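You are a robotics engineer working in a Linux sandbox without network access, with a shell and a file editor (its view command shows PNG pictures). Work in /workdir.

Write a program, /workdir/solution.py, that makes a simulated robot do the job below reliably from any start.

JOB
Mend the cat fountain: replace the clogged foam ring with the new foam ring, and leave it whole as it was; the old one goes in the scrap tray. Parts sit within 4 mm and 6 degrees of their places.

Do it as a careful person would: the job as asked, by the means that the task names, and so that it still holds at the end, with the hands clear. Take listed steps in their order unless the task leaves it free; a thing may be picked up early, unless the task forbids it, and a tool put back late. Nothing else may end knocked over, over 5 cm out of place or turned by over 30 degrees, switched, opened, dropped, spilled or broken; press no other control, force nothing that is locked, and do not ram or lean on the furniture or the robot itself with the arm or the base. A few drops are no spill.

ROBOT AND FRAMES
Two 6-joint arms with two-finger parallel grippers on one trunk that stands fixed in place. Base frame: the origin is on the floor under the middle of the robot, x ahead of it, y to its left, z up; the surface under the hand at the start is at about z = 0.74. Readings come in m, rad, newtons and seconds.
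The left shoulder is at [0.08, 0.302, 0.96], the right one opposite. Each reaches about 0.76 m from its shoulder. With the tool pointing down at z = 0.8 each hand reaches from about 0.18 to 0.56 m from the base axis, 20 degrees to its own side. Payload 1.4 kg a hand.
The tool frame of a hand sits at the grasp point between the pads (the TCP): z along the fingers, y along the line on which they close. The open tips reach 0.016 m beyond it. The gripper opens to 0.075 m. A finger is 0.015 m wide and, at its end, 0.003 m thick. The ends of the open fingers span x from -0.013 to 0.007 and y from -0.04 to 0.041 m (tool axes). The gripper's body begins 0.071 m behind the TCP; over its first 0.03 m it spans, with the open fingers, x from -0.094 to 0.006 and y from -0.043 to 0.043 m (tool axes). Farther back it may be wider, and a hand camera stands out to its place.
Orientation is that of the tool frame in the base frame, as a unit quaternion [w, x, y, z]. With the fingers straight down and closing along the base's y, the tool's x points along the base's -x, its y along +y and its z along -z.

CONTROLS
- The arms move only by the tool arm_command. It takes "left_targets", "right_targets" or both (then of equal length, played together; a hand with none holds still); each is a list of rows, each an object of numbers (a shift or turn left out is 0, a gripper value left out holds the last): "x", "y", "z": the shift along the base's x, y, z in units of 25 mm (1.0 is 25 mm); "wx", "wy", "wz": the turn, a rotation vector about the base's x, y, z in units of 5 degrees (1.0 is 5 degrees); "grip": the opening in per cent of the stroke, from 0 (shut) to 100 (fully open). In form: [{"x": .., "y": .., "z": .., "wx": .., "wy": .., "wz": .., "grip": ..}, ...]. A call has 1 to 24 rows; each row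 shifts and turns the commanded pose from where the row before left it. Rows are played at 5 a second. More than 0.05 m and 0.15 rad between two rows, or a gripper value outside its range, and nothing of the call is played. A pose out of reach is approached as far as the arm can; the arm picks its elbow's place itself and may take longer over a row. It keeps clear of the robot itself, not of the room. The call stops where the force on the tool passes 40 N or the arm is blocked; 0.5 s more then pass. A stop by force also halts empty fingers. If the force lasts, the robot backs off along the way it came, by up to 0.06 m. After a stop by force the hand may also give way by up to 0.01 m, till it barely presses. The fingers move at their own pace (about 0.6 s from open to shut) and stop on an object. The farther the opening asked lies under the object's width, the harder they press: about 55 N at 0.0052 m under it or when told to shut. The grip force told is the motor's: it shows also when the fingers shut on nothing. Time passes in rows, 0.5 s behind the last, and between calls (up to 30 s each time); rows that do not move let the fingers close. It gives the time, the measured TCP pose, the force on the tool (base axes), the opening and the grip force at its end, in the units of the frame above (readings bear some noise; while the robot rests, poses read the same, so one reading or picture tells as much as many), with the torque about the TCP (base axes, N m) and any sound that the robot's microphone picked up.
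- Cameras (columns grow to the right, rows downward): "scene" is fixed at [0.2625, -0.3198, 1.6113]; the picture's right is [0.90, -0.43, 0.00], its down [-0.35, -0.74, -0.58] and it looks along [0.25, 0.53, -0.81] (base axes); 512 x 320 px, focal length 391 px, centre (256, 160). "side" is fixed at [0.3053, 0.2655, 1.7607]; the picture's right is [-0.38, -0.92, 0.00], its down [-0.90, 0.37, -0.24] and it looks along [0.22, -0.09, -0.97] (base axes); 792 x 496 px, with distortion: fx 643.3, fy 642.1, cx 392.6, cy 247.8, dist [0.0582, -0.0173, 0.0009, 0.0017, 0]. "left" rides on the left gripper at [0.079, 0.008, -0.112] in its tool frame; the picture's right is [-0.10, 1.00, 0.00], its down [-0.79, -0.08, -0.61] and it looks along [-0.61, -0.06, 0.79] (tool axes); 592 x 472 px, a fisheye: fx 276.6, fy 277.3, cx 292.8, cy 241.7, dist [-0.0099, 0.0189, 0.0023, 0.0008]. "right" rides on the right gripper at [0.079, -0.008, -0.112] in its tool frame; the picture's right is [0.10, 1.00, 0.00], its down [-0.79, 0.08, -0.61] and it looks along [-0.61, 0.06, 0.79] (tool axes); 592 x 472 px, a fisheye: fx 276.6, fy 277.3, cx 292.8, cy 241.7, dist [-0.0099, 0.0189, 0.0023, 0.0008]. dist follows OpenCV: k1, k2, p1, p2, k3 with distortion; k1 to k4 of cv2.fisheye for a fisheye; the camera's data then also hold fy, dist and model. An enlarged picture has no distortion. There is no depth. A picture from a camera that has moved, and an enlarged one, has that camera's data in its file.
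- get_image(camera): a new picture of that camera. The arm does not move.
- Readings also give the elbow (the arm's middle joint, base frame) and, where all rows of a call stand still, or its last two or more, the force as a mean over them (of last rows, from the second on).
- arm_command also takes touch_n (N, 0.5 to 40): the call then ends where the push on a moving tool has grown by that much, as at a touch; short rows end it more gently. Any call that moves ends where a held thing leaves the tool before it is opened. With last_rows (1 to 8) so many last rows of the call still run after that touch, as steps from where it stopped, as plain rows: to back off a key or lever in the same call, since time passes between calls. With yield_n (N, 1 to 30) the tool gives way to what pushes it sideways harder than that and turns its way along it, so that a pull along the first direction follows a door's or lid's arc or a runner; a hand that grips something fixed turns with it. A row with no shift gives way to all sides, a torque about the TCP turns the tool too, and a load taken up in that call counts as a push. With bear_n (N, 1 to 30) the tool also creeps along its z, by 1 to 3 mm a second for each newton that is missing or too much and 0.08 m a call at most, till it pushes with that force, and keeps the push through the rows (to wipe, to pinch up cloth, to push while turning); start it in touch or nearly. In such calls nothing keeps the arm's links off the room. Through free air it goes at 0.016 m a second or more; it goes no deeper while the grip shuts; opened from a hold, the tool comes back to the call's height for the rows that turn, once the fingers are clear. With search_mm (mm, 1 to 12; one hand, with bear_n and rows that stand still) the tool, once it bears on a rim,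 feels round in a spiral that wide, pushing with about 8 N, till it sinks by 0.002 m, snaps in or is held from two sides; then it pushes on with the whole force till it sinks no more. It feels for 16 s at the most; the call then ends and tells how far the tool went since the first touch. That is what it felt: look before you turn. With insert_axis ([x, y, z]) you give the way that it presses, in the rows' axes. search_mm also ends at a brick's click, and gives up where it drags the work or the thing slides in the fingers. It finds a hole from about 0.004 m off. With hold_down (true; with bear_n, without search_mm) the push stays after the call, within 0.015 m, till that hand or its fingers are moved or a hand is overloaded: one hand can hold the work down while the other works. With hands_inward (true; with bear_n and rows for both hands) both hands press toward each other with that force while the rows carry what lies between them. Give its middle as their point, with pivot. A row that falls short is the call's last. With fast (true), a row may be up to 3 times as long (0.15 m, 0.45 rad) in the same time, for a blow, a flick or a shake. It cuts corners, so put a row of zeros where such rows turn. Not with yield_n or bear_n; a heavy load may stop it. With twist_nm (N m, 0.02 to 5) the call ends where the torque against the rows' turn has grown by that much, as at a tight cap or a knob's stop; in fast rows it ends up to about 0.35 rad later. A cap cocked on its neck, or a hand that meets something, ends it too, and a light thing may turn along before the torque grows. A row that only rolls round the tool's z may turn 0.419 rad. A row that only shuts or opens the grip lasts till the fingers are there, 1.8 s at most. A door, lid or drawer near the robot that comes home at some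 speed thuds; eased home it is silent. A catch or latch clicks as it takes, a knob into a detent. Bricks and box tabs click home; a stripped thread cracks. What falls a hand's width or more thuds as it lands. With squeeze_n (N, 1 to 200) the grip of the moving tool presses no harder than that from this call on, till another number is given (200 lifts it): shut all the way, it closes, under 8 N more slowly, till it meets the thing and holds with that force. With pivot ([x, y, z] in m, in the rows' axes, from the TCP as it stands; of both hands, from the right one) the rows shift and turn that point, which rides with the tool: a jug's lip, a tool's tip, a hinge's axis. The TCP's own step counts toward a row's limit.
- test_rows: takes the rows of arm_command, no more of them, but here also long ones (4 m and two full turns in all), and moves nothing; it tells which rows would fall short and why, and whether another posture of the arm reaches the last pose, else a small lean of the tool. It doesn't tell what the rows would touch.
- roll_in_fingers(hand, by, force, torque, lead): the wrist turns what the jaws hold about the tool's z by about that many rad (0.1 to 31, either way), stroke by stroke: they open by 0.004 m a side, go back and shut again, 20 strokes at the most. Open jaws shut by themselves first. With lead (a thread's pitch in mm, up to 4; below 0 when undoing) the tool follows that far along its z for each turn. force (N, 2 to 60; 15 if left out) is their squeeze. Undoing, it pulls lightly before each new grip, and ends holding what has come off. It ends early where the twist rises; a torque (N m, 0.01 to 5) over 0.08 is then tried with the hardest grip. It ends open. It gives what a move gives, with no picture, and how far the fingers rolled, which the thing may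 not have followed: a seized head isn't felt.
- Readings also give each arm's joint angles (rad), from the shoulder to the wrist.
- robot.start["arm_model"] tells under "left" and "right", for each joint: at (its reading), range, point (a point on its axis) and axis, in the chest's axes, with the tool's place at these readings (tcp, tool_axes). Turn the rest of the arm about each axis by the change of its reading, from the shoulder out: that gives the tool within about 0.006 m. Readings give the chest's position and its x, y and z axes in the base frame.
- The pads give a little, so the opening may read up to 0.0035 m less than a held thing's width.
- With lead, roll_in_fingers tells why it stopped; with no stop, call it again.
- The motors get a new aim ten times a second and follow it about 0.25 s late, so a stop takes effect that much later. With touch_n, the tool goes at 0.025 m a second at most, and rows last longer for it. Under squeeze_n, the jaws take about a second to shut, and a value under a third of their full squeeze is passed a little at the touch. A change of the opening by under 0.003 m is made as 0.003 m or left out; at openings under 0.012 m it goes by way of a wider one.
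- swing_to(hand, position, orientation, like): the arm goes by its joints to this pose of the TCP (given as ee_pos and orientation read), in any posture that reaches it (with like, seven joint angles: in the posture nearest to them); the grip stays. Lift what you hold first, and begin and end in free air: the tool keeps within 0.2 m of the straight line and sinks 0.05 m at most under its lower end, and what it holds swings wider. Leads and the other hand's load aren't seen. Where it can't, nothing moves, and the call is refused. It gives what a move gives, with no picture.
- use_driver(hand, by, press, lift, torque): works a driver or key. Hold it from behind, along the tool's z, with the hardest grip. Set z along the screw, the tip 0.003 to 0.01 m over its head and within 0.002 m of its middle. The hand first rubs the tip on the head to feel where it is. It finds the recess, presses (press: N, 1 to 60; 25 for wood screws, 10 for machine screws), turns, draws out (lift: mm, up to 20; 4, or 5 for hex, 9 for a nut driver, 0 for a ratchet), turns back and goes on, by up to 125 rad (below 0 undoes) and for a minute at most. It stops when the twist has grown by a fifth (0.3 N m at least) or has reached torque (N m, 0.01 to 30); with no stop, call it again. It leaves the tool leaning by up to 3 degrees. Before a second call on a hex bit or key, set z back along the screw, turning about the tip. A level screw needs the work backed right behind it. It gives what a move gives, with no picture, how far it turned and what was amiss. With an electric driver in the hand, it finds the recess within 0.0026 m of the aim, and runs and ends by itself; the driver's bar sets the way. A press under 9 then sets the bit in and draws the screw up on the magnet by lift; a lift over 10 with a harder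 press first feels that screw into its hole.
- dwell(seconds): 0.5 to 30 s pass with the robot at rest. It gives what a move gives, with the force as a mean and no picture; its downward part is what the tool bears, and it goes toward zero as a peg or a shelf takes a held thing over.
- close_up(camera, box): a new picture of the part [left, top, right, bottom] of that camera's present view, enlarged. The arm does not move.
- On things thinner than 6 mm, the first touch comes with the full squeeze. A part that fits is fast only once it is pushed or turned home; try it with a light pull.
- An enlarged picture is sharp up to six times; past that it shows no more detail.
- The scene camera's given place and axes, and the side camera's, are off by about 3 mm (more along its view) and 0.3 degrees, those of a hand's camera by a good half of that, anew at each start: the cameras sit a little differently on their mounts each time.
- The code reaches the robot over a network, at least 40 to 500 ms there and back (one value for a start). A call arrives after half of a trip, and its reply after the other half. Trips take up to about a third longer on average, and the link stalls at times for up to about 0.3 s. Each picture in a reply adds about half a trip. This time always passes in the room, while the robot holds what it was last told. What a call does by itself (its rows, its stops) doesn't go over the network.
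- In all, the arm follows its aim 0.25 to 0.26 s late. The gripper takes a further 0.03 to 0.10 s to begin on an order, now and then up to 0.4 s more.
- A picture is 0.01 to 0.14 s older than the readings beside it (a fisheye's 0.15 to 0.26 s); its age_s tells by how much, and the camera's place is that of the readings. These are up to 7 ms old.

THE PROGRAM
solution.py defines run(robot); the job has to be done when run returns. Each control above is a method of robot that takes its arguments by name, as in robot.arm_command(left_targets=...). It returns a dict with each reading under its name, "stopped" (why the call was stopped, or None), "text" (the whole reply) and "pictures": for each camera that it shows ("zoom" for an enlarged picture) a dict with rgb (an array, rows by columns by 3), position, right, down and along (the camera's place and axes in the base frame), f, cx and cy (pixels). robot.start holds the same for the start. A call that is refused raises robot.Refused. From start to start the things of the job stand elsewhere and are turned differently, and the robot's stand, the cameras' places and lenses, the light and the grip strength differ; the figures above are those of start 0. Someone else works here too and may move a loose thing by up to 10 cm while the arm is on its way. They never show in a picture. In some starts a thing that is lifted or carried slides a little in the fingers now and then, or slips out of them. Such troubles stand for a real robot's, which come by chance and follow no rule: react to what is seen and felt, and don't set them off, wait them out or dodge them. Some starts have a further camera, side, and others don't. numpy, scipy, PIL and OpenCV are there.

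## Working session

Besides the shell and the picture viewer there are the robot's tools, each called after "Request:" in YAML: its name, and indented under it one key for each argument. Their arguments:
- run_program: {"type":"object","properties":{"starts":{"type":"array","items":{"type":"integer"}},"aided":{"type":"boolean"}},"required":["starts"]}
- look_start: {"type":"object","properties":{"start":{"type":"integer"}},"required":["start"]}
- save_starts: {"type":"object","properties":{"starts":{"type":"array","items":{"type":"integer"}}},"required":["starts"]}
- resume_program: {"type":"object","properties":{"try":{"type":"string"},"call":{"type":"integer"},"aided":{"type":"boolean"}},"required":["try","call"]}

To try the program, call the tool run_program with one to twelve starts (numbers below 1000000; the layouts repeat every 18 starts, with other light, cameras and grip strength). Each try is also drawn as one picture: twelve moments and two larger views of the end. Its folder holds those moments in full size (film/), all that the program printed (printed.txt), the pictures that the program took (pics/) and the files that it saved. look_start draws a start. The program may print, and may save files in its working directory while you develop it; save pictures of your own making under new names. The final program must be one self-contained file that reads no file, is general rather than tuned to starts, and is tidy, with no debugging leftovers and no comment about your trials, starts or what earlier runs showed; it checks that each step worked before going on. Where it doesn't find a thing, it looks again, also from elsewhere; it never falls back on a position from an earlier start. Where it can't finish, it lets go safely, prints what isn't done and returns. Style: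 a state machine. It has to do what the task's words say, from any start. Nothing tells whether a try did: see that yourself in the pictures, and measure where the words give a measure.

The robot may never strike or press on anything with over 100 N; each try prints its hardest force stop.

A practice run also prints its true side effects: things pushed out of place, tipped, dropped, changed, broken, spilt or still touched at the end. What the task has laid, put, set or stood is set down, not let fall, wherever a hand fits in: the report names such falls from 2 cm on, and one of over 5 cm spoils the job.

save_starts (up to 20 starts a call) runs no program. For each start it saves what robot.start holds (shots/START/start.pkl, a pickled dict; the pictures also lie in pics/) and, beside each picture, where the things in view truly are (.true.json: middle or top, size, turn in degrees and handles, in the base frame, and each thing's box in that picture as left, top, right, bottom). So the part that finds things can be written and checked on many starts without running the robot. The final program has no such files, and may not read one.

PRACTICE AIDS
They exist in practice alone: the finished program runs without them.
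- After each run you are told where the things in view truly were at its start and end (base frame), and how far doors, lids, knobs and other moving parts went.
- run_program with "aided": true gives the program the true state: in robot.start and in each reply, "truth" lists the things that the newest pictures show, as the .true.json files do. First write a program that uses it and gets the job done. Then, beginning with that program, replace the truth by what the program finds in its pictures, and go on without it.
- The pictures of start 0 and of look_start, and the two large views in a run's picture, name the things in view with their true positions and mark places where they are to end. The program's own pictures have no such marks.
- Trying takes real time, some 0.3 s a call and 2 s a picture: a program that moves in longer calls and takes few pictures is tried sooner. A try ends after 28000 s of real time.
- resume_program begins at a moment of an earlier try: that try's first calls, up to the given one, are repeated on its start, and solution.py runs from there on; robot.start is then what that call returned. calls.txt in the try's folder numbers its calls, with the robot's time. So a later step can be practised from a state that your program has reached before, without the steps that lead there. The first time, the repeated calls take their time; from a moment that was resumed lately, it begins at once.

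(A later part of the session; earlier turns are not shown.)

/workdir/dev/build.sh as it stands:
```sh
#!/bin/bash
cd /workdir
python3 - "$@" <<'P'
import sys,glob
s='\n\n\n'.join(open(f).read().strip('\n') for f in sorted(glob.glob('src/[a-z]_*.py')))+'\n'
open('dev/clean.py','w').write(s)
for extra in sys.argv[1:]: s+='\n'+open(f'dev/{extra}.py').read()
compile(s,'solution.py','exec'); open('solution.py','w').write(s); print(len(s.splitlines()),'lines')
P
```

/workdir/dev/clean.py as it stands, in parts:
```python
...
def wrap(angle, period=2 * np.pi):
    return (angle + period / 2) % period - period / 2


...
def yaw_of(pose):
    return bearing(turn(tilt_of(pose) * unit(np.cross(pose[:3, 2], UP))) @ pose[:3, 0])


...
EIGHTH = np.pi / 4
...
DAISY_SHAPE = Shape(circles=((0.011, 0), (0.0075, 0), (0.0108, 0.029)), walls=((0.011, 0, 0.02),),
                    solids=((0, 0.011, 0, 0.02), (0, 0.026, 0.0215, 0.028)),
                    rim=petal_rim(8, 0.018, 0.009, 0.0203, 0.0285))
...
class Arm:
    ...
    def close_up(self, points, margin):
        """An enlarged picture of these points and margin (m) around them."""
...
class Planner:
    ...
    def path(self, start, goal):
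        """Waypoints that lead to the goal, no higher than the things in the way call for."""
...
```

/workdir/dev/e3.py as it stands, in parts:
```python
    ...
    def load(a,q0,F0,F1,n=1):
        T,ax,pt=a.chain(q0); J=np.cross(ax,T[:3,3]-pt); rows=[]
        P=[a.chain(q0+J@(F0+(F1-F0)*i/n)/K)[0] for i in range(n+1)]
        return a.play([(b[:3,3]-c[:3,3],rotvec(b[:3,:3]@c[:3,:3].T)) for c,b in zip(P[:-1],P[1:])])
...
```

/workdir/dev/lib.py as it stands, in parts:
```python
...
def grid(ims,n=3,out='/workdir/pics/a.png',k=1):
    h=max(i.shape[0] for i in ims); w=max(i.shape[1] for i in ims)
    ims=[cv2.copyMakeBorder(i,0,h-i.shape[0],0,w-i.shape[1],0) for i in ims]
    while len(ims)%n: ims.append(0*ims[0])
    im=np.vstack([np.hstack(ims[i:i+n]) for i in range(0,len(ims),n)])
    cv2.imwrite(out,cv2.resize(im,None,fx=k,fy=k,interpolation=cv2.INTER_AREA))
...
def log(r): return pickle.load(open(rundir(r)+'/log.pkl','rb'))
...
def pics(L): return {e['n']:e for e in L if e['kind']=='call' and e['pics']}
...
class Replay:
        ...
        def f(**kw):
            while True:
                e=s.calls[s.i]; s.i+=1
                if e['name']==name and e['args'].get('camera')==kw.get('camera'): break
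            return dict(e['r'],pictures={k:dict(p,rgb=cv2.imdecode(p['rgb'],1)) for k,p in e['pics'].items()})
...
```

```bash
cd /workdir && cat src/d_arm.py; cat dev/probe.py; cat dev/lib.py
```

```text
# ---------------------------------------------------------------- the arms

JOINTS = [0, 1, 3, 4, 5, 6]
STIFFNESS = np.array([80.0, 80, 80, 10, 10, 10])  # N m per rad
STICTION = 0.013  # how far a command runs ahead before the tool changes from rising to sinking
LEAST_ELBOW = 0.5  # a straighter arm moves in jerks


class Trouble(Exception):
    """A step did not go as it should."""


class Stuck(Trouble):
    """The hand does not come up."""


class Missing(Trouble):
    """A thing is not where it was."""

    def __init__(self, thing):
        super().__init__(f'the {thing.name} is not found')
        self.thing = thing


class Link:
    """The robot, its latest readings and the sounds it has heard."""

    def __init__(self, robot):
        self.robot = robot
        self.readings = dict(robot.start)
        self.sounds = ''

    def call(self, name, **arguments):
        try:
            reply = getattr(self.robot, name)(**arguments)
        except self.robot.Refused as refusal:
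            raise Trouble(f'{name} was refused: {refusal}') from refusal
        self.readings.update(reply)
        self.sounds += ''.join(line for line in reply['text'].splitlines() if line.startswith('heard'))
        return reply


class Arm:
    """One arm. Poses are true ones: the readings, corrected by the calibrated joint errors."""

    def __init__(self, link, side):
        self.link, self.side = link, side
        start = link.robot.start
        model = start['arm_model'][side]
        chest = frame(np.array(start['chest axes'], float).T, start['chest position'])
        self.axes = unit(np.array(model['axis'])[JOINTS]) @ chest[:3, :3].T
        self.points = carry(chest, np.array(model['point'])[JOINTS])
        self.rest = np.array(model['at'])[JOINTS]
        self.limits = np.array(model['range'])[JOINTS].T
        self.tool_at_rest = chest @ frame(Rotation.from_matrix(np.array(model['tool_axes']).T).as_matrix(), model['tcp'])
        self.shoulder = self.points[0]
        self.span = lengths(np.diff(self.points[1:5], axis=0)).sum()
        self.wrist = carry(inverse(self.tool_at_rest), self.points[4])
        self.errors = np.zeros(9)  # six joint offsets, and the sag of the three joints that bear weight
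        self.lens = {k: v for k, v in start['pictures'][side].items() if k != 'rgb'}
        first = View(start['pictures'][side])
        self.mount = inverse(self.read_pose) @ first.pose
        score, offset = finger_offset(first, self.read_pose)
        self.mount_error = offset if score > 0.5 else np.zeros(3)

    def reading(self, name):
        return self.link.readings[f'{self.side}_{name}']

    @property
    def joints(self):
        return np.array(self.reading('joint angles'))[JOINTS]

    @property
    def opening(self):
        return self.reading('opening')

    @property
    def grip_force(self):
        return self.reading('gripper_force')

    @property
    def push(self):
        """How hard the tool pushes down, friction included."""
        return self.reading('ft_force')[2]

    @property
    def read_pose(self):
        w, x, y, z = self.reading('orientation')
        return frame(Rotation.from_quat([x, y, z, w]).as_matrix(), self.reading('ee_pos'))

    @property
    def pose(self):
        return self.correction(self.joints) @ self.read_pose

    def chain(self, joints):
        """The tool's pose and each joint's axis and place."""
        pose, axes, points = np.eye(4), [], []
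        for axis, point, angle in zip(self.axes, self.points, joints - self.rest):
            axes.append(pose[:3, :3] @ axis)
            points.append(carry(pose, point))
            pose = pose @ about(point, turn(axis * angle))
        return pose @ self.tool_at_rest, np.array(axes), np.array(points)

    def correction(self, joints, errors=None):
        """The motion from the tool's read pose to its true one."""
        errors = self.errors if errors is None else errors
        tool, axes, points = self.chain(joints)
        hand = carry(tool, [-0.044, 0, -0.13])
        masses = np.array([(points[1] + points[2]) / 2, (points[2] + points[3]) / 2, hand])
        angles = errors[:6].copy()
        for k in range(3):
            load = np.cross(masses[k:] - points[k + 1], -UP).sum(0) @ axes[k + 1]
            angles[k + 1] += errors[6 + k] * load
        return self.chain(joints + angles)[0] @ inverse(tool)

    def solve(self, pose, seed=None):
        """Joint angles for a read pose, and whether they reach it."""
        joints = self.joints if seed is None else seed
        for _ in range(40):
            tool, axes, points = self.chain(joints)
            miss = np.r_[pose[:3, 3] - tool[:3, 3], 0.3 * rotvec(pose[:3, :3] @ tool[:3, :3].T)]
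            if norm(miss) < 1e-4:
                return joints, True
            slope = np.c_[np.cross(axes, tool[:3, 3] - points), 0.3 * axes].T
            step = np.linalg.solve(slope.T @ slope + 1e-5 * np.eye(6), slope.T @ miss)
            joints = np.clip(joints + step / max(1, 2.5 * abs(step).max()), *self.limits)
        return joints, False

    def to_read(self, pose):
        """What the readings show when the tool truly is at this pose, or as near it as a bent elbow allows."""
        for short in np.arange(0, 0.1, 0.003):
            joints, near = self.joints, shifted(pose, -short * ahead(self.heading_to(pose[:3, 3])))
            for _ in range(2):
                joints, _ = self.solve(inverse(self.correction(joints)) @ near, joints)
            if joints[2] > LEAST_ELBOW:
                break
        return inverse(self.correction(joints)) @ near

    def heading_to(self, point):
        return bearing(point[:2] - self.shoulder[:2])

    def spans(self, pose):
        """Whether the arm is long enough for a pose, roughly."""
        return norm(carry(pose, self.wrist) - self.points[1]) < self.span + 0.05

    def reaches(self, pose, spare):
        """Whether the arm gets to a pose, and spare (m) beyond it, well within its joints' ranges."""
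        if not self.spans(pose):
            return False
        heading = self.heading_to(pose[:3, 3])
        joints = np.array([-heading, 0.5, 1.5, 0.7, np.pi / 2, 0])
        for trial in (pose, shifted(pose, spare * ahead(heading))):
            joints, reached = self.solve(inverse(self.correction(joints)) @ trial, joints)
            if not (reached and joints[2] > LEAST_ELBOW and abs(joints - self.limits).min() > 0.1):
                return False
        return True

    def play(self, rows):
        """Play rows of (shift, rotation vector). A row that falls short ends a call, so the rest follows in the next."""
        rows = [dict(zip(('x', 'y', 'z', 'wx', 'wy', 'wz'), map(float, np.r_[shift / 0.025, np.degrees(spin) / 5])))
                for shift, spin in rows]
        while rows:
            opening = self.opening
            reply = self.link.call('arm_command', **{f'{self.side}_targets': rows[:24]})
            if reply['stopped']:
                raise Trouble(reply['stopped'])
            if opening - self.opening > 0.006:
                raise Trouble('the fingers have lost their hold')
            short = re.search(r'as far as the arm can: row (\d+)', reply['text'])
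            rows = rows[int(short[1]) if short else 24:]

    def move(self, *waypoints, step=0.03):
        """Go through the waypoints in straight lines."""
        poses = [self.read_pose, *map(self.to_read, waypoints)]
        self.play([row for a, b in zip(poses, poses[1:]) for row in rows_for(*difference(a, b), step)])

    def settle(self, pose, tolerance, tries=8):
        """Go to a pose and work off what the soft joints leave; height and tilt count for less."""
        for _ in range(tries):
            shift, spin = difference(self.pose, pose)
            if max(norm(shift[:2]), abs(shift[2]) / 2, norm(spin) * 0.07) < tolerance:
                return True
            self.move(pose)
        return False

    def lower(self, pose, step, firmness=1.0, play=0.0):
        """Sink along the plumb line through a pose, down to it or lightly onto what is in the way.

        The tool counts as held up once it pushes, or once its command has run well ahead of it.
        It may stray from the line by play (m). Gives the height that is left.
        """
        left, lead, slack = self.pose[2, 3] - pose[2, 3], np.zeros((2, 3)), STICTION
        while left > 0.0007:
            aim = shifted(pose, (left - np.clip(left - 0.012, 0.003, step)) * UP)
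            shift, spin = difference(self.pose, aim)
            if max(norm(shift[:2]), norm(spin) * 0.07) < play:
                aim = shifted(self.pose, shift[2] * UP)
            self.move(aim)
            left, behind = self.pose[2, 3] - pose[2, 3], np.array(difference(self.pose, aim))
            lead, slack = (lead + behind, slack) if behind[0, 2] < 0.4 * shift[2] else (0 * lead, 0)
            if -lead[0, 2] > 0.01 * firmness + slack or lead.any() and self.push > 4.5 * firmness:
                self.play(rows_for(*-lead, 0.01))
                break
        return left

    def lift(self, height, step=0.01):
        """Rise along the plumb line, in short steps until the joints give, unless something holds the tool down."""
        start, risen, lead = self.pose, 0, np.zeros((2, 3))
        while risen < height - 0.003:
            if lead[0, 2] > STICTION + 0.03 or -self.push > 12:
                self.play(rows_for(*-lead, 0.015))
                raise Stuck('something holds the hand down')
            aim = shifted(start, min(risen + (step if risen > 0.002 else 0.007), height + 0.002) * UP)
            self.move(aim)
            risen, lead = self.pose[2, 3] - start[2, 3], lead + difference(self.pose, aim)

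    def bent(self, joints, force):
        """The pose to command so that the fingertips press with this force."""
        tool, axes, points = self.chain(joints)
        return self.chain(joints + np.cross(axes, carry(tool, FINGERTIP) - points) @ force / STIFFNESS)[0]

    def grip(self, opening, **options):
        row = {'grip': float(np.clip(100 * opening / FULL_OPENING, 0, 100))}
        self.link.call('arm_command', **{f'{self.side}_targets': [row]}, **options)

    def feels_something(self):
        """Whether anything is between the fingers once they rest; a light grip is tightened a little to find out."""
        self.link.call('dwell', seconds=1.5)
        if self.opening > 0.012 and self.grip_force < 2:
            self.grip(self.opening - 0.006)
        return self.opening > 0.005 and self.grip_force > 0.7

    def shoot(self, tool='get_image', key=None, **arguments):
        """A picture from the hand; it is taken anew if the arm has moved on since its readings."""
        for _ in range(3):
            view = View(self.link.call(tool, camera=self.side, **arguments)['pictures'][key or self.side])
            if norm(view.eye - (self.read_pose @ self.mount)[:3, 3]) < 0.0025:
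                break
            self.link.call('dwell', seconds=0.5)
        return Shot(self, view, self.joints, self.read_pose, self.opening)

    def close_up(self, points, margin):
        """An enlarged picture of these points and margin (m) around them."""
        camera = self.pose @ self.mount
        pixels = project(self.lens, camera, points)
        pad = margin * self.lens['f'] / norm(points.mean(0) - camera[:3, 3])
        middle, half = (pixels.min(0) + pixels.max(0)) / 2, np.clip(np.ptp(pixels, axis=0).max() / 2 + pad, 55, 170)
        size = 2 * np.array([self.lens['cx'], self.lens['cy']]) - 16
        low = np.clip(middle - half, 0, size - 2 * half)
        return self.shoot('close_up', 'zoom', box=[int(v) for v in (*low, *(low + 2 * half))])


def rows_for(shift, spin, step):
    count = int(np.ceil(max(norm(shift) / step, norm(spin) / 0.1, 1)))
    return [(shift / count, spin / count)] * count


@dataclass
class Shot:
    """A hand camera's picture, with the readings it was taken at."""
    arm: Arm
    as_read: View
    joints: np.ndarray
    read_pose: np.ndarray
    opening: float

    @property
    def view(self):
        """The picture, placed by the arm's present calibration."""
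        correction = self.arm.correction(self.joints)
        tool, view = correction @ self.read_pose, copy(self.as_read)
        view.pose = shifted(correction @ view.pose, tool[:3, :3] @ self.arm.mount_error)
        view.screens = [gripper_screen(tool, self.opening)]
        return view


class Calibration:
    """A Kalman filter over both arms' joint errors, the bench's height and the places of the things."""

    def __init__(self, arms, names, bench):
        self.arms = arms
        self.slots = {name: slice(19 + 2 * i, 21 + 2 * i) for i, name in enumerate(names)}
        arm_spread = np.r_[np.radians([0.7, 1.0, 1.0, 3.0, 2.0, 4.0]), 0.015, 0.02, 0.05]
        self.state = np.r_[np.zeros(18), bench, np.zeros(2 * len(names))]
        self.covariance = np.diag(np.r_[arm_spread, arm_spread, 0.003, np.ones(2 * len(names))] ** 2)

    @property
    def bench(self):
        return float(self.state[18])

    def place(self, name):
        return np.r_[self.state[self.slots[name]], self.bench]

    def set_place(self, name, place, spread):
        slot = self.slots[name]
        self.state[slot] = place[:2]
        self.covariance[slot, :] = self.covariance[:, slot] = 0
        self.covariance[slot, slot] = spread ** 2 * np.eye(2)

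    def update(self, shot, name, fit):
        """Learn from a fit of a thing that stands on the bench; gives whether it was credible, and its pose."""
        arm, joints = shot.arm, shot.joints
        own = slice(9 * self.arms.index(arm), 9 * self.arms.index(arm) + 9)
        self.covariance[self.slots[name], self.slots[name]] += 0.0005 ** 2 * np.eye(2)
        as_read = inverse(arm.correction(joints)) @ fit.pose

        def mismatch(state):
            pose = arm.correction(joints, state[own]) @ as_read
            return np.r_[pose[:3, 3] - np.r_[state[self.slots[name]], state[18]], -pose[1, 2], pose[0, 2]]

        noise = 4 * np.linalg.inv(fit.information + np.diag([1e3] * 3 + [30] * 2))
        noise += np.diag([0.001, 0.001, 0.001, 0.005, 0.005]) ** 2
        used = np.r_[own, 18, self.slots[name]]
        state = self.state
        for _ in range(2):
            miss = mismatch(state)
            slope = np.zeros((5, len(state)))
            for i in used:
                slope[:, i] = (mismatch(state + 1e-6 * (np.arange(len(state)) == i)) - miss) / 1e-6
            spread = slope @ self.covariance @ slope.T + noise
            gain = self.covariance @ slope.T @ np.linalg.inv(spread)
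            surprise = miss + slope @ (self.state - state)
            state = self.state - gain @ surprise
        credible = surprise @ np.linalg.solve(spread, surprise) < 6 ** 2
        if credible:
            self.state, self.covariance = state, self.covariance - gain @ spread @ gain.T
            for i, each in enumerate(self.arms):
                each.errors = state[9 * i:9 * i + 9]
        return credible, arm.correction(joints) @ as_read


# ---- probe (development only)
import pickle, time, traceback
np.set_printoptions(precision=4,suppress=True,linewidth=200)
LOG=[]; _J=[]; _N=[0]
def _note(*a):
    line=' '.join(str(x) for x in a); LOG.append(dict(kind='note',text=line,n=_N[0])); return line
_call=Link.call
def _logged(self,name,**kw):
    try: r=_call(self,name,**kw)
    except Exception as e:
        print(_note('REFUSED',name,repr(e)[:200])); raise
    _N[0]+=1
    e=dict(kind='call',n=_N[0],name=name,args=kw,r={k:v for k,v in r.items() if k!='pictures'})
    if _J: e['pose']={a.side:a.pose for a in (_J[0].left,_J[0].right)}
    pics=r.get('pictures') or {}
    e['pics']={k:dict(p,rgb=cv2.imencode('.png',np.ascontiguousarray(p['rgb']))[1]) for k,p in pics.items()}
    LOG.append(e)
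    heard=[l for l in r['text'].splitlines() if l.startswith('heard')]
    if r['stopped'] or heard: _note('  #%d'%_N[0],r['stopped'] or '',*heard)
    return r
Link.call=_logged
_locate=locate
def locate(view,shape,expected,reach,slack):
    fit=_locate(view,shape,expected,reach,slack)
    LOG.append(dict(kind='fit',n=_N[0],lens=view.lens,cam=view.pose,shape=dict(radius=shape.radius,circles=shape.circles,walls=shape.walls,solids=shape.solids),expected=expected,reach=reach,slack=slack,pose=fit.pose,score=fit.score,points=fit.points,px=outline(view,shape,fit.pose)[1] if fit.points else np.zeros((0,2))))
    return fit
_hunt=hunt
def hunt(view,shape,guesses,reach,depth):
    global locate
    keep=locate; locate=_locate
    try: fits=_hunt(view,shape,guesses,reach,depth)
    finally: locate=keep
    fit=fits[0] if fits else Fit(guesses[0])
    LOG.append(dict(kind='fit',hunt=(guesses,depth),n=_N[0],lens=view.lens,cam=view.pose,shape=dict(radius=shape.radius),expected=guesses[0],reach=reach,pose=fit.pose,score=fit.score,points=fit.points,px=outline(view,shape,fit.pose)[1] if fit.points else np.zeros((0,2))))
    _note('  hunt #%d %.2f n%d at'%(_N[0],fit.score,fit.points),carry(fit.pose,shape.middle).round(3),'tilt %.0f'%np.degrees(tilt_of(fit.pose)),[round(float(f.score),2) for f in fits[1:4]])
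    return fits
_found=Scene.found_at
def _found_at(self,part,pose):
    _found(self,part,pose); _note('  FOUND #%d'%_N[0],part.name,carry(pose,part.shape.middle).round(3),'tilt %.0f'%np.degrees(tilt_of(pose)),'lying' if part in self.lying else 'stack' if part in self.stack else '', 'conf',[round(float(x),2) for x in sorted(_C)[::-1][:5]]); _C.clear()
Scene.found_at=_found_at
_confirmed=confirmed; _C=[]
def confirmed(views,shape,pose):
    global locate
    keep=locate; locate=_locate
    try: fit=_confirmed(views,shape,pose)
    finally: locate=keep
    _C.append(fit.score); return fit
def _wrap_state(name):
    f=getattr(Job,name)
    def g(self):
        sc=self.scene; part=sc.hold.part if sc.hold else self.next_part()
        t=time.process_time(); n=_N[0]; _note('STATE',name,getattr(part,'name',''))
        try: return f(self)
        except Trouble as e:
            t_=_note('#%d'%_N[0],name,getattr(part,'name',''),'TROUBLE',str(e).replace('stopped in row','')[:60])
            if len(self.troubles)<14 and "inject" not in t_ and name!="recover": print(t_)
            raise
        except Exception:
            t_=_note('CRASH',traceback.format_exc()[-700:])
            if len(self.troubles)<3 or not any(not isinstance(x,Trouble) for x in self.troubles): print(t_)
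            raise
        finally:
            r=self.route
            _note('%s %s #%d-%d t%.0f cpu%.1f'%(name,getattr(part,'name',''),n,_N[0],self.link.readings['clock'],time.process_time()-t),
                  '%s l%.0f %s'%(r.arm.side,np.degrees(lean_of(r.grasp)),r.goal[:2,3]) if name=='take' and r else '')
    setattr(Job,name,g)
for _s in State:
    if _s is not State.DONE: _wrap_state(_s.value)
def run(robot):
    try:
        job=Job(robot); _J.append(job); job.run()
    except Exception: print(traceback.format_exc()[-900:])
    finally:
        if _J:
            sc=job.scene; LOG.append(dict(kind='end',n=_N[0],state=sc.calibration.state,map=None if not sc.map else (sc.map.room,sc.map.gap),yaw={k.name:v for k,v in sc.yaw.items()}))
        LOG.append(dict(kind='start',n=0,start={k:v for k,v in robot.start.items()}))
        pickle.dump(LOG,open('log.pkl','wb'))
import sys,pickle,glob
sys.path.insert(0,'/workdir/dev')
exec(open('/workdir/dev/clean.py').read())
np.set_printoptions(precision=4,suppress=True,linewidth=200)
def grid(ims,n=3,out='/workdir/pics/a.png',k=1):
    h=max(i.shape[0] for i in ims); w=max(i.shape[1] for i in ims)
    ims=[cv2.copyMakeBorder(i,0,h-i.shape[0],0,w-i.shape[1],0) for i in ims]
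    while len(ims)%n: ims.append(0*ims[0])
    im=np.vstack([np.hstack(ims[i:i+n]) for i in range(0,len(ims),n)])
    cv2.imwrite(out,cv2.resize(im,None,fx=k,fy=k,interpolation=cv2.INTER_AREA))
def rundir(r):
    r=str(r); return glob.glob(f'/workdir/runs/{int(r.split(":")[0]):03d}_start{r.split(":")[1] if ":" in r else "*"}')[0]
def log(r): return pickle.load(open(rundir(r)+'/log.pkl','rb'))
def pic(e):
    p=next(iter(e['pics'].values())); return dict(p,rgb=cv2.imdecode(p['rgb'],1))
def pics(L): return {e['n']:e for e in L if e['kind']=='call' and e['pics']}
def annotated(L,n,dots=True):
    p=pic(pics(L)[n]); im=np.ascontiguousarray(p['rgb'][:,:,::-1]); txt='#%d'%n
    for f in L:
        if f['kind']=='fit' and f['n']>=n and np.allclose(f['lens']['position'],p['position']) and f['lens']['cx']==p['cx'] and f['n']<n+30 and (f['n']==n or 'model' in p or n<20):
            txt+=' %.2f'%f['score']
            if dots and f['score']>.2:
                for u in f['px']: cv2.circle(im,tuple(np.round(u*8).astype(int)),6,(0,0,255),-1,cv2.LINE_AA,3)
    cv2.putText(im,txt,(4,18),0,.6,(255,0,0),2); return im
def trace(L,a,b,side='left'):
    for e in L:
        if not a<=e['n']<=b: continue
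        if e['kind']=='call' and f'{side}_ft_force' in e['r']:
            r=e['r']; rows=e['args'].get(f'{side}_targets',[]); d=25*np.array([[w.get(k,0) for k in 'xyz'] for w in rows]).sum(0) if rows else np.zeros(3)
            print(e['n'],'cmd',d.round(1),'at',(1e3*(e['pose'][side][:3,3]-[0,0,.74])).round(1),'F',r[f'{side}_ft_force'],'o',r[f'{side}_opening'],r[f'{side}_gripper_force'],*['grip %.0f'%w['grip'] for w in rows if 'grip' in w],r['stopped'] or '')
        if e['kind']=='fit': print(e['n'],'  fit r%.3f'%e['shape'].get('radius') or max(s[1] for s in e['shape']['solids']),round(e['score'],2),e['points'],(1e3*(e['pose'][:3,3]-[0,0,.74])).round(1),'tilt',np.degrees(e['pose'][:2,2]).round(1),'moved',(1e3*(e['pose']-e['expected'])[:3,3]).round(1))
        if e['kind']=='note': print(e['n'],e['text'])
def pieces(v,shape,pose,spacing=3):
    out=[]
    for j,c in enumerate(shape.circles): out.append((j,outline(v,Shape((c,),(),shape.solids),pose,spacing)))
    for j,w in enumerate(shape.walls):
        try: out.append((100+j,outline(v,Shape((),(w,),shape.solids),pose,spacing)))
        except ValueError: pass
    out=[(j,o) for j,o in out if len(o[0])]
    return np.concatenate([[j]*len(o[0]) for j,o in out]),*[np.vstack([o[k] for j,o in out]) for k in range(3)]
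def bundle(build,par,free,views,poses,widths=(4,3,2,2)):
    for Wd in widths:
        N=len(views); K=len(free); M=build(par); rows=[]
        for i,v in enumerate(views):
            P=poses[i]; I,W,uv,n=pieces(v,M,P); d,q=v.nearest_edges(uv,n,Wd); c=P[:3,3]
            J=np.zeros((len(W),K+5*N)); S=lambda D:((v.project(W+1e-5*D)-uv)*n).sum(1)/1e-5
            J[:,K+5*i:K+5*i+5]=np.stack([S(m) for m in (*np.eye(3),np.cross([1,0,0],W-c),np.cross([0,1,0],W-c))],1)
            rad=unit(carry(inverse(P),W)*[1,1,0])@P[:3,:3].T
            for k,name in enumerate(free):
                p2=dict(par); p2[name]+=1e-5; M2=build(p2); D=np.zeros_like(W)
                for j,(a,b) in enumerate(zip(M.circles,M2.circles)): D[I==j]=(b[0]-a[0])*rad[I==j]+(b[1]-a[1])*P[:3,2]
                for j,(a,b) in enumerate(zip(M.walls,M2.walls)): D[I==100+j]=(b[0]-a[0])*rad[I==100+j]
                J[:,k]=S(D/1e-5)
            rows.append((J,d,q,I))
        J=np.vstack([r[0] for r in rows]); d,q,I=(np.concatenate([r[k] for r in rows]) for k in (1,2,3)); x=np.zeros(J.shape[1])
        for c in (Wd/2,Wd/3,Wd/4):
            w=q**2/(1+((d-J@x)/c)**2)**2
            x=np.linalg.solve(J.T@(w[:,None]*J)+np.diag([.003**-2]*K+([.02**-2]*3+[.1**-2]*2)*N),J.T@(w*d))
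        for k,name in enumerate(free): par[name]+=x[k]
        for i in range(N):
            y=x[K+5*i:K+5*i+5]; poses[i]=shifted(about(poses[i][:3,3],turn([y[3],y[4],0]))@poses[i],y[:3])
    print({k:round(float(par[k]),4) for k in par})
    print(' '.join('%d:q%.2f/%.2f'%(j,np.mean(q[I==j]*(abs(d[I==j])<1.2)),np.median(d[I==j])) for j in np.unique(I)))
def bundle2(build,par,free,views,poses,widths=(4,3,2,2)):
    for Wd in widths:
        N=len(views); K=len(free); M=build(par); rows=[]
        for i,v in enumerate(views):
            P=poses[i]; W,uv,n=outline(v,M,P,3); d,q=v.nearest_edges(uv,n,Wd); c=P[:3,3]
            J=np.zeros((len(W),K+6*N)); S=lambda D:((v.project(W+1e-5*D)-uv)*n).sum(1)/1e-5
            J[:,K+6*i:K+6*i+6]=np.stack([S(m) for m in (*np.eye(3),*(np.cross(a,W-c) for a in np.eye(3)))],1)
            for k,name in enumerate(free):
                p2=dict(par); p2[name]+=1e-9; J[:,k]=S((outline(v,build(p2),P,3)[0]-W)/1e-9)
            rows.append((J,d,q))
        J=np.vstack([r[0] for r in rows]); d,q=(np.concatenate([r[k] for r in rows]) for k in (1,2)); x=np.zeros(J.shape[1])
        for c in (Wd/2,Wd/3,Wd/4):
            w=q**2/(1+((d-J@x)/c)**2)**2
            x=np.linalg.solve(J.T@(w[:,None]*J)+np.diag([.002**-2]*K+([.02**-2]*3+[.1**-2]*3)*N),J.T@(w*d))
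        for k,name in enumerate(free): par[name]+=x[k]
        for i in range(N):
            y=x[K+6*i:K+6*i+6]; poses[i]=shifted(about(poses[i][:3,3],turn(y[3:]))@poses[i],y[:3])
    print({k:round(float(par[k]),4) for k in par},[round(float(np.mean(r[2]*np.exp(-.5*r[1]**2))),2) for r in rows])

def views_of(L,ns):
    out=[];poses=[]
    for n in ns:
        f=[f for f in L if f['kind']=='fit' and f['n']==n][-1]; v=View(pic(pics(L)[n])); v.pose=f['cam']; out.append(v); poses.append(f['pose'].copy())
    return out,poses
def truths(L,*names):
    last={}
    for n,e in pics(L).items():
        for t in e['r'].get('truth') or []:
            if any(k in t['name'] for k in names) and 'centre' in t:
                v=(tuple(t['centre']),t['yaw'],t['tilt'])
                if last.get(t['name'])!=v: print(n,t['name'],*v)
                last[t['name']]=v
class _R: pass
def rebuild(L):
    r=_R(); r.start=L[-1]['start']; j=Job(r); end=[e for e in L if e['kind']=='end'][0]; sc=j.scene
    sc.calibration.state[:len(end['state'])]=end['state']; j.left.errors=end['state'][:9]; j.right.errors=end['state'][9:18]
    sc.yaw={k:end.get('yaw',{}).get(k.name,0.) for k in sc.yaw}; sc.missing=[]; sc.standing=[FOUNTAIN,TRAY,NEW_RING]; sc.map=BenchMap.__new__(BenchMap); sc.map.room,sc.map.gap=end['map']
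    sc.map.inland=distance_to(cv2.fillConvexPoly(np.zeros(sc.map.room.shape,np.uint8),cv2.convexHull(cv2.findNonZero(np.uint8(sc.map.room>0))),1)==0)
    for e in L:
        if e['kind']=='call': j.link.readings.update(e['r'])
    return j
def notes(L,a=0,b=1e9):
    for e in L:
        if e['kind']=='note' and a<=e['n']<=b and not e['text'].startswith('STATE'): print(e['text'][:150])
class Replay:
    """feeds a log's calls back in order (only valid while the program asks the same)"""
    class Refused(Exception): pass
    def __init__(s,L): s.start=L[-1]['start']; s.calls=[e for e in L if e['kind']=='call']; s.i=0
    def __getattr__(s,name):
        def f(**kw):
            while True:
                e=s.calls[s.i]; s.i+=1
                if e['name']==name and e['args'].get('camera')==kw.get('camera'): break
            return dict(e['r'],pictures={k:dict(p,rgb=cv2.imdecode(p['rgb'],1)) for k,p in e['pics'].items()})
        return f
def story(L,a=0,b=1e9,*names,hunts=False):
    """notes without repeats, with the truth of the part at each find"""
    P=pics(L); last=''; key={'daisy':'daisy','top':'fountain top','filter':'filter','clogged':'clogged','new':'new foam'}
    for e in L:
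        if e['kind']!='note' or not a<=e['n']<=b: continue
        t=e['text']; extra=''
        if t.startswith(('STATE','recover','search','fit ','park ','loosen','scrap ','press ')) or 'inject' in t or ('hunt' in t and not hunts) or t==last or ' recover ' in t and 'not found' in t: continue
        last=t
        if 'FOUND' in t or 'hunt' in t:
            k=[key[t.split()[2]]] if 'FOUND' in t else names
            extra=[(x['centre'],x['tilt']) for x in P[e['n']]['r'].get('truth') or [] if any(n in x['name'] for n in k) and 'centre' in x]
        print(t[:130],extra)
def brief(L,a=0,b=1e9,cap=2):
    """story with each kind of line at most cap times in a row of the same part"""
    import io,contextlib,re,collections
    f=io.StringIO()
    with contextlib.redirect_stdout(f): story(L,a,b)
    C=collections.Counter()
    for l in f.getvalue().splitlines():
        if 'heard: thud' in l: continue
        k=re.sub(r'[-\d.\[\], ()]+','',l)[:50]; C[k]+=1
        if C[k]<=cap: print(re.sub(r' t\d+ cpu[\d.]+|conf \[([\d.]+)[^\]]*\]',lambda m:m[1] or '',l)[:140])
    print({k:v for k,v in C.items() if v>cap})
```

```bash
cd /workdir && ls runs/049_start209 runs/049_start209/film; cat runs/049_start209/printed.txt | head; tail -130 runs/049_start209/calls.txt | cut -c1-200
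```

```text
runs/049_start209:
calls.txt
film
film.png
pics
printed.txt
solution.py

runs/049_start209/film:
00_0s.png
01_18s.png
02_62s.png
03_83s.png
04_107s.png
05_135s.png
06_187s.png
07_233s.png
08_290s.png
09_359s.png
10_493s.png
11_556s.png
The fountain is mended and the clogged ring is in the scrap tray.
374 416.1 s arm_command
375 417.0 s arm_command
376 417.2 s close_up
377 418.8 s arm_command
378 421.3 s arm_command
379 421.5 s close_up
380 423.1 s arm_command
381 423.3 s close_up
382 424.7 s arm_command
383 425.7 s arm_command
384 426.7 s arm_command
385 427.6 s arm_command
386 428.6 s arm_command
387 429.5 s arm_command
388 431.8 s arm_command
389 432.7 s arm_command
390 433.6 s arm_command
391 434.6 s arm_command
392 435.5 s arm_command
393 435.8 s close_up
394 438.9 s arm_command
395 439.0 s close_up
396 439.6 s close_up
397 441.2 s arm_command
398 441.4 s close_up
399 442.0 s close_up
400 443.3 s arm_command
401 444.2 s arm_command
402 445.1 s arm_command
403 446.0 s arm_command
404 447.1 s arm_command
405 447.3 s close_up
406 447.9 s close_up
407 449.3 s arm_command
408 450.2 s arm_command
409 450.4 s close_up
410 451.0 s close_up
411 452.4 s arm_command
412 453.3 s arm_command
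413 454.2 s arm_command
414 455.2 s arm_command
415 456.1 s arm_command
416 457.0 s arm_command
417 458.0 s arm_command
418 459.1 s arm_command
419 459.9 s arm_command
420 460.9 s arm_command
421 461.8 s arm_command
422 462.8 s arm_command
423 463.9 s arm_command
424 464.8 s arm_command
425 465.7 s arm_command
426 466.6 s arm_command
427 467.9 s arm_command
428 469.1 s arm_command
429 470.0 s arm_command
430 470.9 s arm_command
431 471.9 s arm_command
432 472.9 s arm_command
433 474.1 s arm_command
434 474.3 s close_up
435 479.0 s arm_command
436 480.3 s arm_command
437 480.5 s close_up
438 481.8 s arm_command
439 482.7 s arm_command
440 483.6 s arm_command
441 484.6 s arm_command
442 484.8 s close_up
443 486.1 s arm_command
444 487.0 s arm_command
445 487.9 s arm_command
446 488.9 s arm_command
447 489.8 s arm_command
448 490.7 s arm_command
449 491.9 s arm_command
450 493.0 s arm_command
451 494.1 s arm_command
452 495.3 s arm_command
453 496.4 s arm_command
454 497.5 s arm_command
455 498.6 s arm_command
456 499.9 s arm_command
457 501.1 s arm_command
458 502.2 s arm_command
459 503.3 s arm_command
460 504.4 s arm_command
461 505.6 s arm_command
462 506.6 s arm_command
463 507.8 s arm_command
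464 508.9 s arm_command
465 510.1 s arm_command
466 511.3 s arm_command
467 512.7 s arm_command
468 513.6 s arm_command
469 514.6 s arm_command
470 515.5 s arm_command
471 516.5 s arm_command
472 517.4 s arm_command
473 518.8 s arm_command
474 522.7 s arm_command
475 524.0 s arm_command
476 524.3 s close_up
477 525.5 s arm_command
478 525.8 s close_up
479 527.1 s arm_command
480 528.0 s arm_command
481 528.9 s arm_command
482 529.8 s arm_command
483 530.8 s arm_command
484 531.7 s arm_command
485 532.8 s arm_command
486 533.9 s arm_command
487 535.0 s arm_command
488 536.2 s arm_command
489 537.3 s arm_command
490 538.4 s arm_command
491 539.5 s arm_command
492 540.8 s arm_command
493 541.9 s arm_command
494 544.0 s arm_command
495 545.0 s arm_command
496 545.9 s arm_command
497 546.8 s arm_command
498 548.1 s arm_command
499 549.5 s arm_command
500 549.7 s close_up
501 550.2 s close_up
502 551.0 s close_up
503 555.7 s arm_command
```

```bash
cd /workdir && cat > dev/yaws.py <<'P'
from lib import *
import os
for d in sorted(glob.glob('/workdir/runs/0[45]*_start*')):
    if not os.path.exists(d+'/log.pkl'): continue
    try: L=pickle.load(open(d+'/log.pkl','rb'))
    except Exception as e: print(d,'unreadable'); continue
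    end=[e for e in L if e['kind']=='end']
    if not end: continue
    P=pics(L)
    def tru(n,name='daisy'):
        for k in sorted([k for k in P if k<=n],reverse=True):
            for t in P[k]['r'].get('truth') or []:
                if name in t['name'] and 'centre' in t: return t['yaw']
        for t in L[-1]['start'].get('truth') or []:
            if name in t['name'] and 'centre' in t: return t['yaw']
    marks={}
    for e in L:
        if e['kind']=='note' and e['text'].startswith('STATE'): marks.setdefault(e['text'].strip(),[]).append(e['n'])
    if 'STATE press' not in marks or 'STATE check' not in marks: print(d[-12:],'no press'); continue
    n0=marks['STATE loosen daisy'][0]; n1=marks['STATE press'][0]; n2=L[-2]['n']
    fits=[e for e in L if e['kind']=='fit' and e['shape'].get('circles')==DAISY_SHAPE.circles and e['score']>.3]
    f0=fits[0]; f1=[f for f in fits if f['n']<=n1][-1]; f2=fits[-1]
    w=lambda a:np.degrees(wrap(a,EIGHTH))
    print(d[-12:],'true: start %s, fitted %s, end %s'%(tru(n0),tru(n1),tru(n2)),'| seen err: %.1f %.1f %.1f'%tuple(w(yaw_of(f['pose'])-np.radians(tru(f['n']))) for f in (f0,f1,f2)),'| seen turn %.1f %.1f'%(w(yaw_of(f1['pose'])-yaw_of(f0['pose'])),w(yaw_of(f2['pose'])-yaw_of(f0['pose']))),'top',tru(n0,'fountain top'),tru(n2,'fountain top'),'filter',tru(n0,'filter'),tru(n1,'filter'))
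P
cd dev && python3 yaws.py
```

```text
040_start142 true: start -47.0, fitted -47.0, end -47.0 | seen err: -1.2 -1.0 -0.6 | seen turn 0.2 0.6 top -47.0 -47.0 filter None -48.0
041_start143 no press
041_start144 no press
041_start145 true: start -127.0, fitted -37.0, end -37.0 | seen err: 0.8 0.2 0.3 | seen turn -0.7 -0.5 top -127.0 -98.0 filter None -125.0
042_start143 no press
042_start146 no press
043_start137 no press
043_start143 no press
044_start147 no press
045_start148 true: start -103.0, fitted -104.0, end -104.0 | seen err: -0.4 0.0 -0.6 | seen turn -0.6 -1.2 top -103.0 -103.0 filter None -103.0
045_start149 true: start -108.0, fitted -107.0, end -107.0 | seen err: 0.0 -0.0 -0.0 | seen turn 0.9 0.9 top -108.0 -108.0 filter None -107.0
045_start150 true: start -94.0, fitted -93.0, end -93.0 | seen err: -0.4 -0.3 -0.3 | seen turn 1.1 1.1 top -94.0 -93.0 filter None -93.0
045_start151 true: start -112.0, fitted -111.0, end -111.0 | seen err: 0.3 -0.7 -0.8 | seen turn -0.0 -0.0 top -112.0 -111.0 filter None -110.0
045_start152 no press
045_start153 true: start -32.0, fitted -33.0, end -33.0 | seen err: -2.0 -1.3 -2.3 | seen turn -0.3 -1.2 top -32.0 -32.0 filter None -31.0
046_start154 true: start -65.0, fitted -66.0, end -65.0 | seen err: -2.0 -0.8 -1.8 | seen turn 0.2 0.2 top -65.0 -65.0 filter None -62.0
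046_start158 true: start -42.0, fitted -42.0, end -43.0 | seen err: -0.1 -0.8 -0.1 | seen turn -0.7 -1.0 top -42.0 -41.0 filter None -39.0
046_start159 true: start -140.0, fitted -140.0, end -138.0 | seen err: 1.7 1.4 0.9 | seen turn -0.4 1.2 top -140.0 -140.0 filter None -140.0
046_start161 true: start -42.0, fitted -42.0, end -42.0 | seen err: -1.8 -2.1 -2.0 | seen turn -0.3 -0.2 top -42.0 -42.0 filter None -42.0
046_start162 true: start -77.0, fitted -77.0, end -77.0 | seen err: -0.2 0.0 -0.0 | seen turn 0.3 0.2 top -77.0 -77.0 filter None -77.0
046_start163 true: start -127.0, fitted -126.0, end -127.0 | seen err: 1.4 0.6 1.8 | seen turn 0.3 0.4 top -127.0 -127.0 filter None -127.0
047_start155 true: start -91.0, fitted -91.0, end -93.0 | seen err: 0.4 1.0 0.2 | seen turn 0.6 -2.2 top -91.0 -92.0 filter None -91.0
047_start156 no press
047_start160 true: start -47.0, fitted -47.0, end -47.0 | seen err: -0.6 -0.6 -0.3 | seen turn 0.0 0.3 top -47.0 -46.0 filter None -47.0
050_start209 true: start -91.0, fitted -91.0, end -90.0 | seen err: 0.2 0.2 -0.1 | seen turn 0.0 0.7 top -91.0 -91.0 filter None -87.0
```

```bash
cd /workdir && cat dev/viewer.py; ls runs/049_start209/pics | tail -20; head -3 runs/049_start209/calls.txt
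```

```text
import cv2, numpy as np
def run(robot):
    s=robot.start
    print(s['text'][:60])
    ims=[]
    for k,p in (s.get('pictures') or {}).items(): cv2.imwrite(f'v_start_{k}.png',np.ascontiguousarray(p['rgb'][:,:,::-1]))
    for cam in ('side','left'):
        try: r=robot.get_image(camera=cam)
        except Exception as e: continue
        cv2.imwrite(f'v_{cam}.png',np.ascontiguousarray(r['pictures'][cam]['rgb'][:,:,::-1]))
        print(cam,[(t['name'],t.get('centre'),t.get('tilt')) for t in r.get('truth') or [] if any(k in t['name'] for k in ('daisy','fountain','filter','foam'))])
449_zoom.json
449_zoom.png
450_zoom.json
450_zoom.png
475_zoom.json
475_zoom.png
478_zoom.json
478_zoom.png
483_zoom.json
483_zoom.png
519_zoom.json
519_zoom.png
521_zoom.json
521_zoom.png
543_zoom.json
543_zoom.png
544_zoom.json
544_zoom.png
546_zoom.json
546_zoom.png
1 0.3 s get_image
2 0.6 s get_image
3 4.0 s arm_command
```

View /workdir/runs/049_start209/film/10_493s.png

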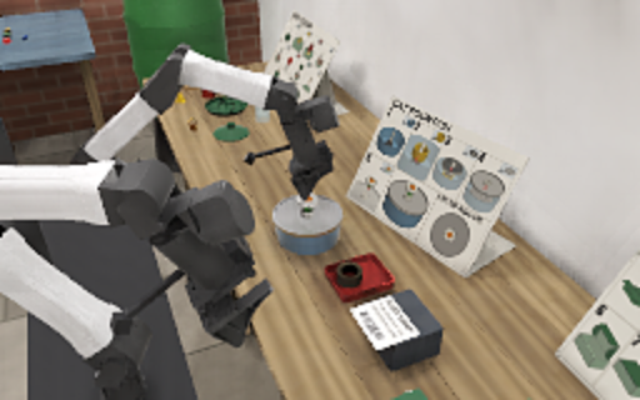

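```bash
cd /workdir && cat > solution.py <<'P'
import cv2, numpy as np
def run(robot):
    s=robot.start
    print(s['text'][:900])
    r=robot.dwell(seconds=0.5); print({k:r[k] for k in r if k.startswith('left')})
    for cam,box in (('left',[200,150,400,350]),('side',None),('scene',None),('right',None)):
        try: r=robot.get_image(camera=cam)
        except Exception as e: continue
        p=r['pictures'][cam]
        cv2.imwrite(f'v_{cam}.png',np.ascontiguousarray(p['rgb'][:,:,::-1]))
        ts=[t for t in r.get('truth') or [] if any(k in t['name'] for k in ('daisy','fountain','filter','foam'))]
        print(cam,[(t['name'],t.get('centre'),t.get('yaw'),t.get('tilt')) for t in ts])
        d=[t for t in ts if 'daisy' in t['name'] and 'box' in t]
        if d:
            b=d[0]['box']; c=np.array([(b[0]+b[2])/2,(b[1]+b[3])/2]); h=90 if cam=='left' else 40
            try:
                z=robot.close_up(camera=cam,box=[int(v) for v in (*(c-h),*(c+h))])['pictures']['zoom']
                cv2.imwrite(f'z_{cam}.png',np.ascontiguousarray(z['rgb'][:,:,::-1]))
            except Exception as e: print(e)
P
python3 -c "
import json;print(json.dumps(json.load(open('/workdir/shots/0/pics/000_left.true.json')))[:600])"
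```

```text
{"time_s": 0.0, "things": [{"name": "cat fountain bowl", "centre": [0.553, 0.295, 0.789], "size": [0.17, 0.17, 0.099], "yaw": -77.0, "tilt": 0, "foot_top_z": [0.74, 0.839], "box": [239, 224, 336, 263]}, {"name": "new foam ring", "centre": [0.422, 0.055, 0.754], "size": [0.058, 0.058, 0.028], "yaw": 4.0, "tilt": 0, "foot_top_z": [0.74, 0.768], "box": [117, 199, 155, 238]}, {"name": "fountain top", "centre": [0.553, 0.295, 0.812], "size": [0.172, 0.172, 0.02], "yaw": -77.0, "tilt": 0, "foot_top_z": [0.802, 0.822], "box": [232, 243, 342, 321]}, {"name": "daisy spout", "centre": [0.553, 0.295, 0.8
```

Request:
resume_program:
  try: "049_start209"
  call: 466
  aided: true

```text
start 209: the program ran to its end; ended at 514 s after 5 calls; force stops 0; side effects: cf spout is still touched; picture: runs/051_start209/film.png
truly, at the start (base frame, m): cat fountain bowl middle [0.536, 0.091, 0.789], turned -91.0 degrees; new foam ring middle [0.374, -0.009, 0.754], turned -155.0 degrees; fountain top middle [0.536, 0.091, 0.812], turned -91.0 degrees; daisy spout middle [0.536, 0.091, 0.839], turned -91.0 degrees; scrap top [0.575, -0.11, 0.744], turned -90.0 degrees; label middle [0.529, -0.3, 0.815], turned -90.0 degrees; scrap tray middle [0.575, -0.11, 0.752], turned -90.0 degrees; label feeder middle [0.566, -0.3, 0.777], turned -90.0 degrees
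truly, at the end (base frame, m): cat fountain bowl middle [0.535, 0.091, 0.789], turned -91.0 degrees; fountain top middle [0.534, 0.091, 0.812], turned -91.0 degrees; daisy spout middle [0.535, 0.092, 0.84], turned -90.0 degrees; clogged foam ring middle [0.557, -0.099, 0.758], turned -120.0 degrees; scrap top [0.575, -0.11, 0.744], turned -90.0 degrees; scrap tray middle [0.575, -0.11, 0.752], turned -90.0 degrees; leaflet middle [0.843, 0.028, 0.873], turned -76.0 degrees; mailer left front ear middle [0.393, -0.537, 0.741], turned to -0.0 degrees (shut 90.0, open 0.0); label middle [0.529, -0.3, 0.815], turned -90.0 degrees; mailer left inner wall middle [0.49, -0.446, 0.741], turned to 0.0 degrees (shut 90.0, open 0.0); mailer left wall top middle [0.49, -0.485, 0.741], turned to -0.0 degrees (shut 90.0, open 0.0); mailer left outer wall middle [0.49, -0.525, 0.741], turned to 0.0 degrees (shut 90.0, open 0.0); label feeder middle [0.566, -0.3, 0.777], turned -90.0 degrees; mailer front wall middle [0.392, -0.66, 0.741], turned to 0.0 degrees (shut 90.0, open 0.0)
truly, parts that move: mailer left front ear turns from 90 (shut) to 0 (open) degrees: -0 at the start, -0 to -0 on the way, -0 at the end; mailer left inner wall turns from 90 (shut) to 0 (open) degrees: 0 at the start, 0 to 0 on the way, 0 at the end; mailer left wall top turns from 90 (shut) to 0 (open) degrees: -0 at the start, -0 to -0 on the way, -0 at the end; mailer left outer wall turns from 90 (shut) to 0 (open) degrees: 0 at the start, 0 to 0 on the way, 0 at the end; mailer front wall turns from 90 (shut) to 0 (open) degrees: 0 at the start, 0 to 0 on the way, 0 at the end; mailer right front ear turns from 90 (shut) to 0 (open) degrees: -0 at the start, -0 to -0 on the way, -0 at the end; mailer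 left back ear turns from 90 (shut) to 0 (open) degrees: 0 at the start, 0 to 0 on the way, 0 at the end
clock: 511.3
left_ee_pos: [0.5163, 0.0945, 0.8575]
left_orientation: [0.15, 0.227, 0.962, -0.02]
left_ft_force: [3.4, -1.9, 27.8]
left_moment: [-0.03, -0.07, 0.01]
left_opening: 0.0276
left_gripper_force: 0.0
left_joint angles: [0.433, 0.862, 0.0, 1.075, 0.902, 1.592, -0.033]
left_elbow: [0.26, 0.2069, 1.1319]
right_ee_pos: [0.2225, -0.3605, 1.0019]
right_orientation: [0.246, 0.006, 0.969, -0.012]
right_ft_force: [0.1, -0.9, -1.1]
right_moment: [0.04, 0.0, 0.0]
right_opening: 0.075
right_gripper_force: 0.1
right_joint angles: [-0.435, -0.663, 0.0, 2.206, 1.131, 1.395, -0.38]
right_elbow: [-0.069, -0.2401, 1.168]
left joints allow a turn about the tool's z of: [2.094, -2.094]
chest position: [-0.0003, -0.0002, 0.96]
chest axes: [[1.0, 0.0, 0.0004], [0.0, 1.0, 0.0001], [-0.0004, -0.0001, 1.0]]
{'left_ee_pos': [0.5162, 0.0945, 0.8574], 'left_orientation': [0.15, 0.227, 0.962, -0.02], 'left_ft_force': [2.3, -2.4, 26.7], 'left_mean force': [3.03, -1.37, 27.15], 'left_moment': [0.02, -0.06, -0.02], 'left_opening': 0.0276, 'left_gripper_force': 0.2, 'left_joint angles': [0.433, 0.862, 0.0, 1.075, 0.902, 1.592, -0.033], 'left_elbow': [0.26, 0.2069, 1.1319]}
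left [('cat fountain bowl', [0.535, 0.091, 0.789], -91.0, 0), ('new foam ring', [0.536, 0.092, 0.76], -130.0, 0), ('fountain top', [0.534, 0.091, 0.812], -91.0, 0), ('daisy spout', [0.535, 0.092, 0.84], -90.0, 5), ('clogged foam ring', [0.557, -0.099, 0.758], -120.0, 0)]
side [('cat fountain bowl', [0.535, 0.091, 0.789], -91.0, 0), ('new foam ring', [0.536, 0.092, 0.76], -130.0, 0), ('fountain top', [0.534, 0.091, 0.812], -91.0, 0), ('daisy spout', [0.535, 0.092, 0.84], -90.0, 5), ('clogged foam ring', [0.557, -0.099, 0.758], -120.0, 0)]
scene [('cat fountain bowl', [0.535, 0.091, 0.789], -91.0, 0), ('new foam ring', [0.536, 0.092, 0.76], -130.0, 0), ('fountain top', [0.534, 0.091, 0.812], -91.0, 0), ('daisy spout', [0.535, 0.092, 0.84], -90.0, 5), ('clogged foam ring', [0.557, -0.099, 0.758], -120.0, 0)]
right [('cat fountain bowl', [0.535, 0.091, 0.789], -91.0, 0), ('fountain top', [0.534, 0.091, 0.812], -91.0, 0), ('daisy spout', [0.535, 0.092, 0.84], -90.0, 5), ('clogged foam ring', [0.557, -0.099, 0.758], -120.0, 0)]
```

```bash
cd /workdir && dev/build.sh && ls runs/051_start209 && cd dev && python3 -c "
from lib import *
ims=[cv2.imread(f) for f in sorted(glob.glob('/workdir/runs/051_start209/z_*.png'))]
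ims=[cv2.resize(i,(600,600)) for i in ims]
grid(ims,2)"
```

```text
2069 lines
calls.txt
film
film.png
pics
printed.txt
solution.py
v_left.png
v_right.png
v_scene.png
v_side.pngTraceback (most recent call last):
  File "<string>", line 5, in <module>
    grid(ims,2)
    ~~~~^^^^^^^
  File "/workdir/dev/lib.py", line 6, in grid
    h=max(i.shape[0] for i in ims); w=max(i.shape[1] for i in ims)
ValueError: max() iterable argument is empty
```

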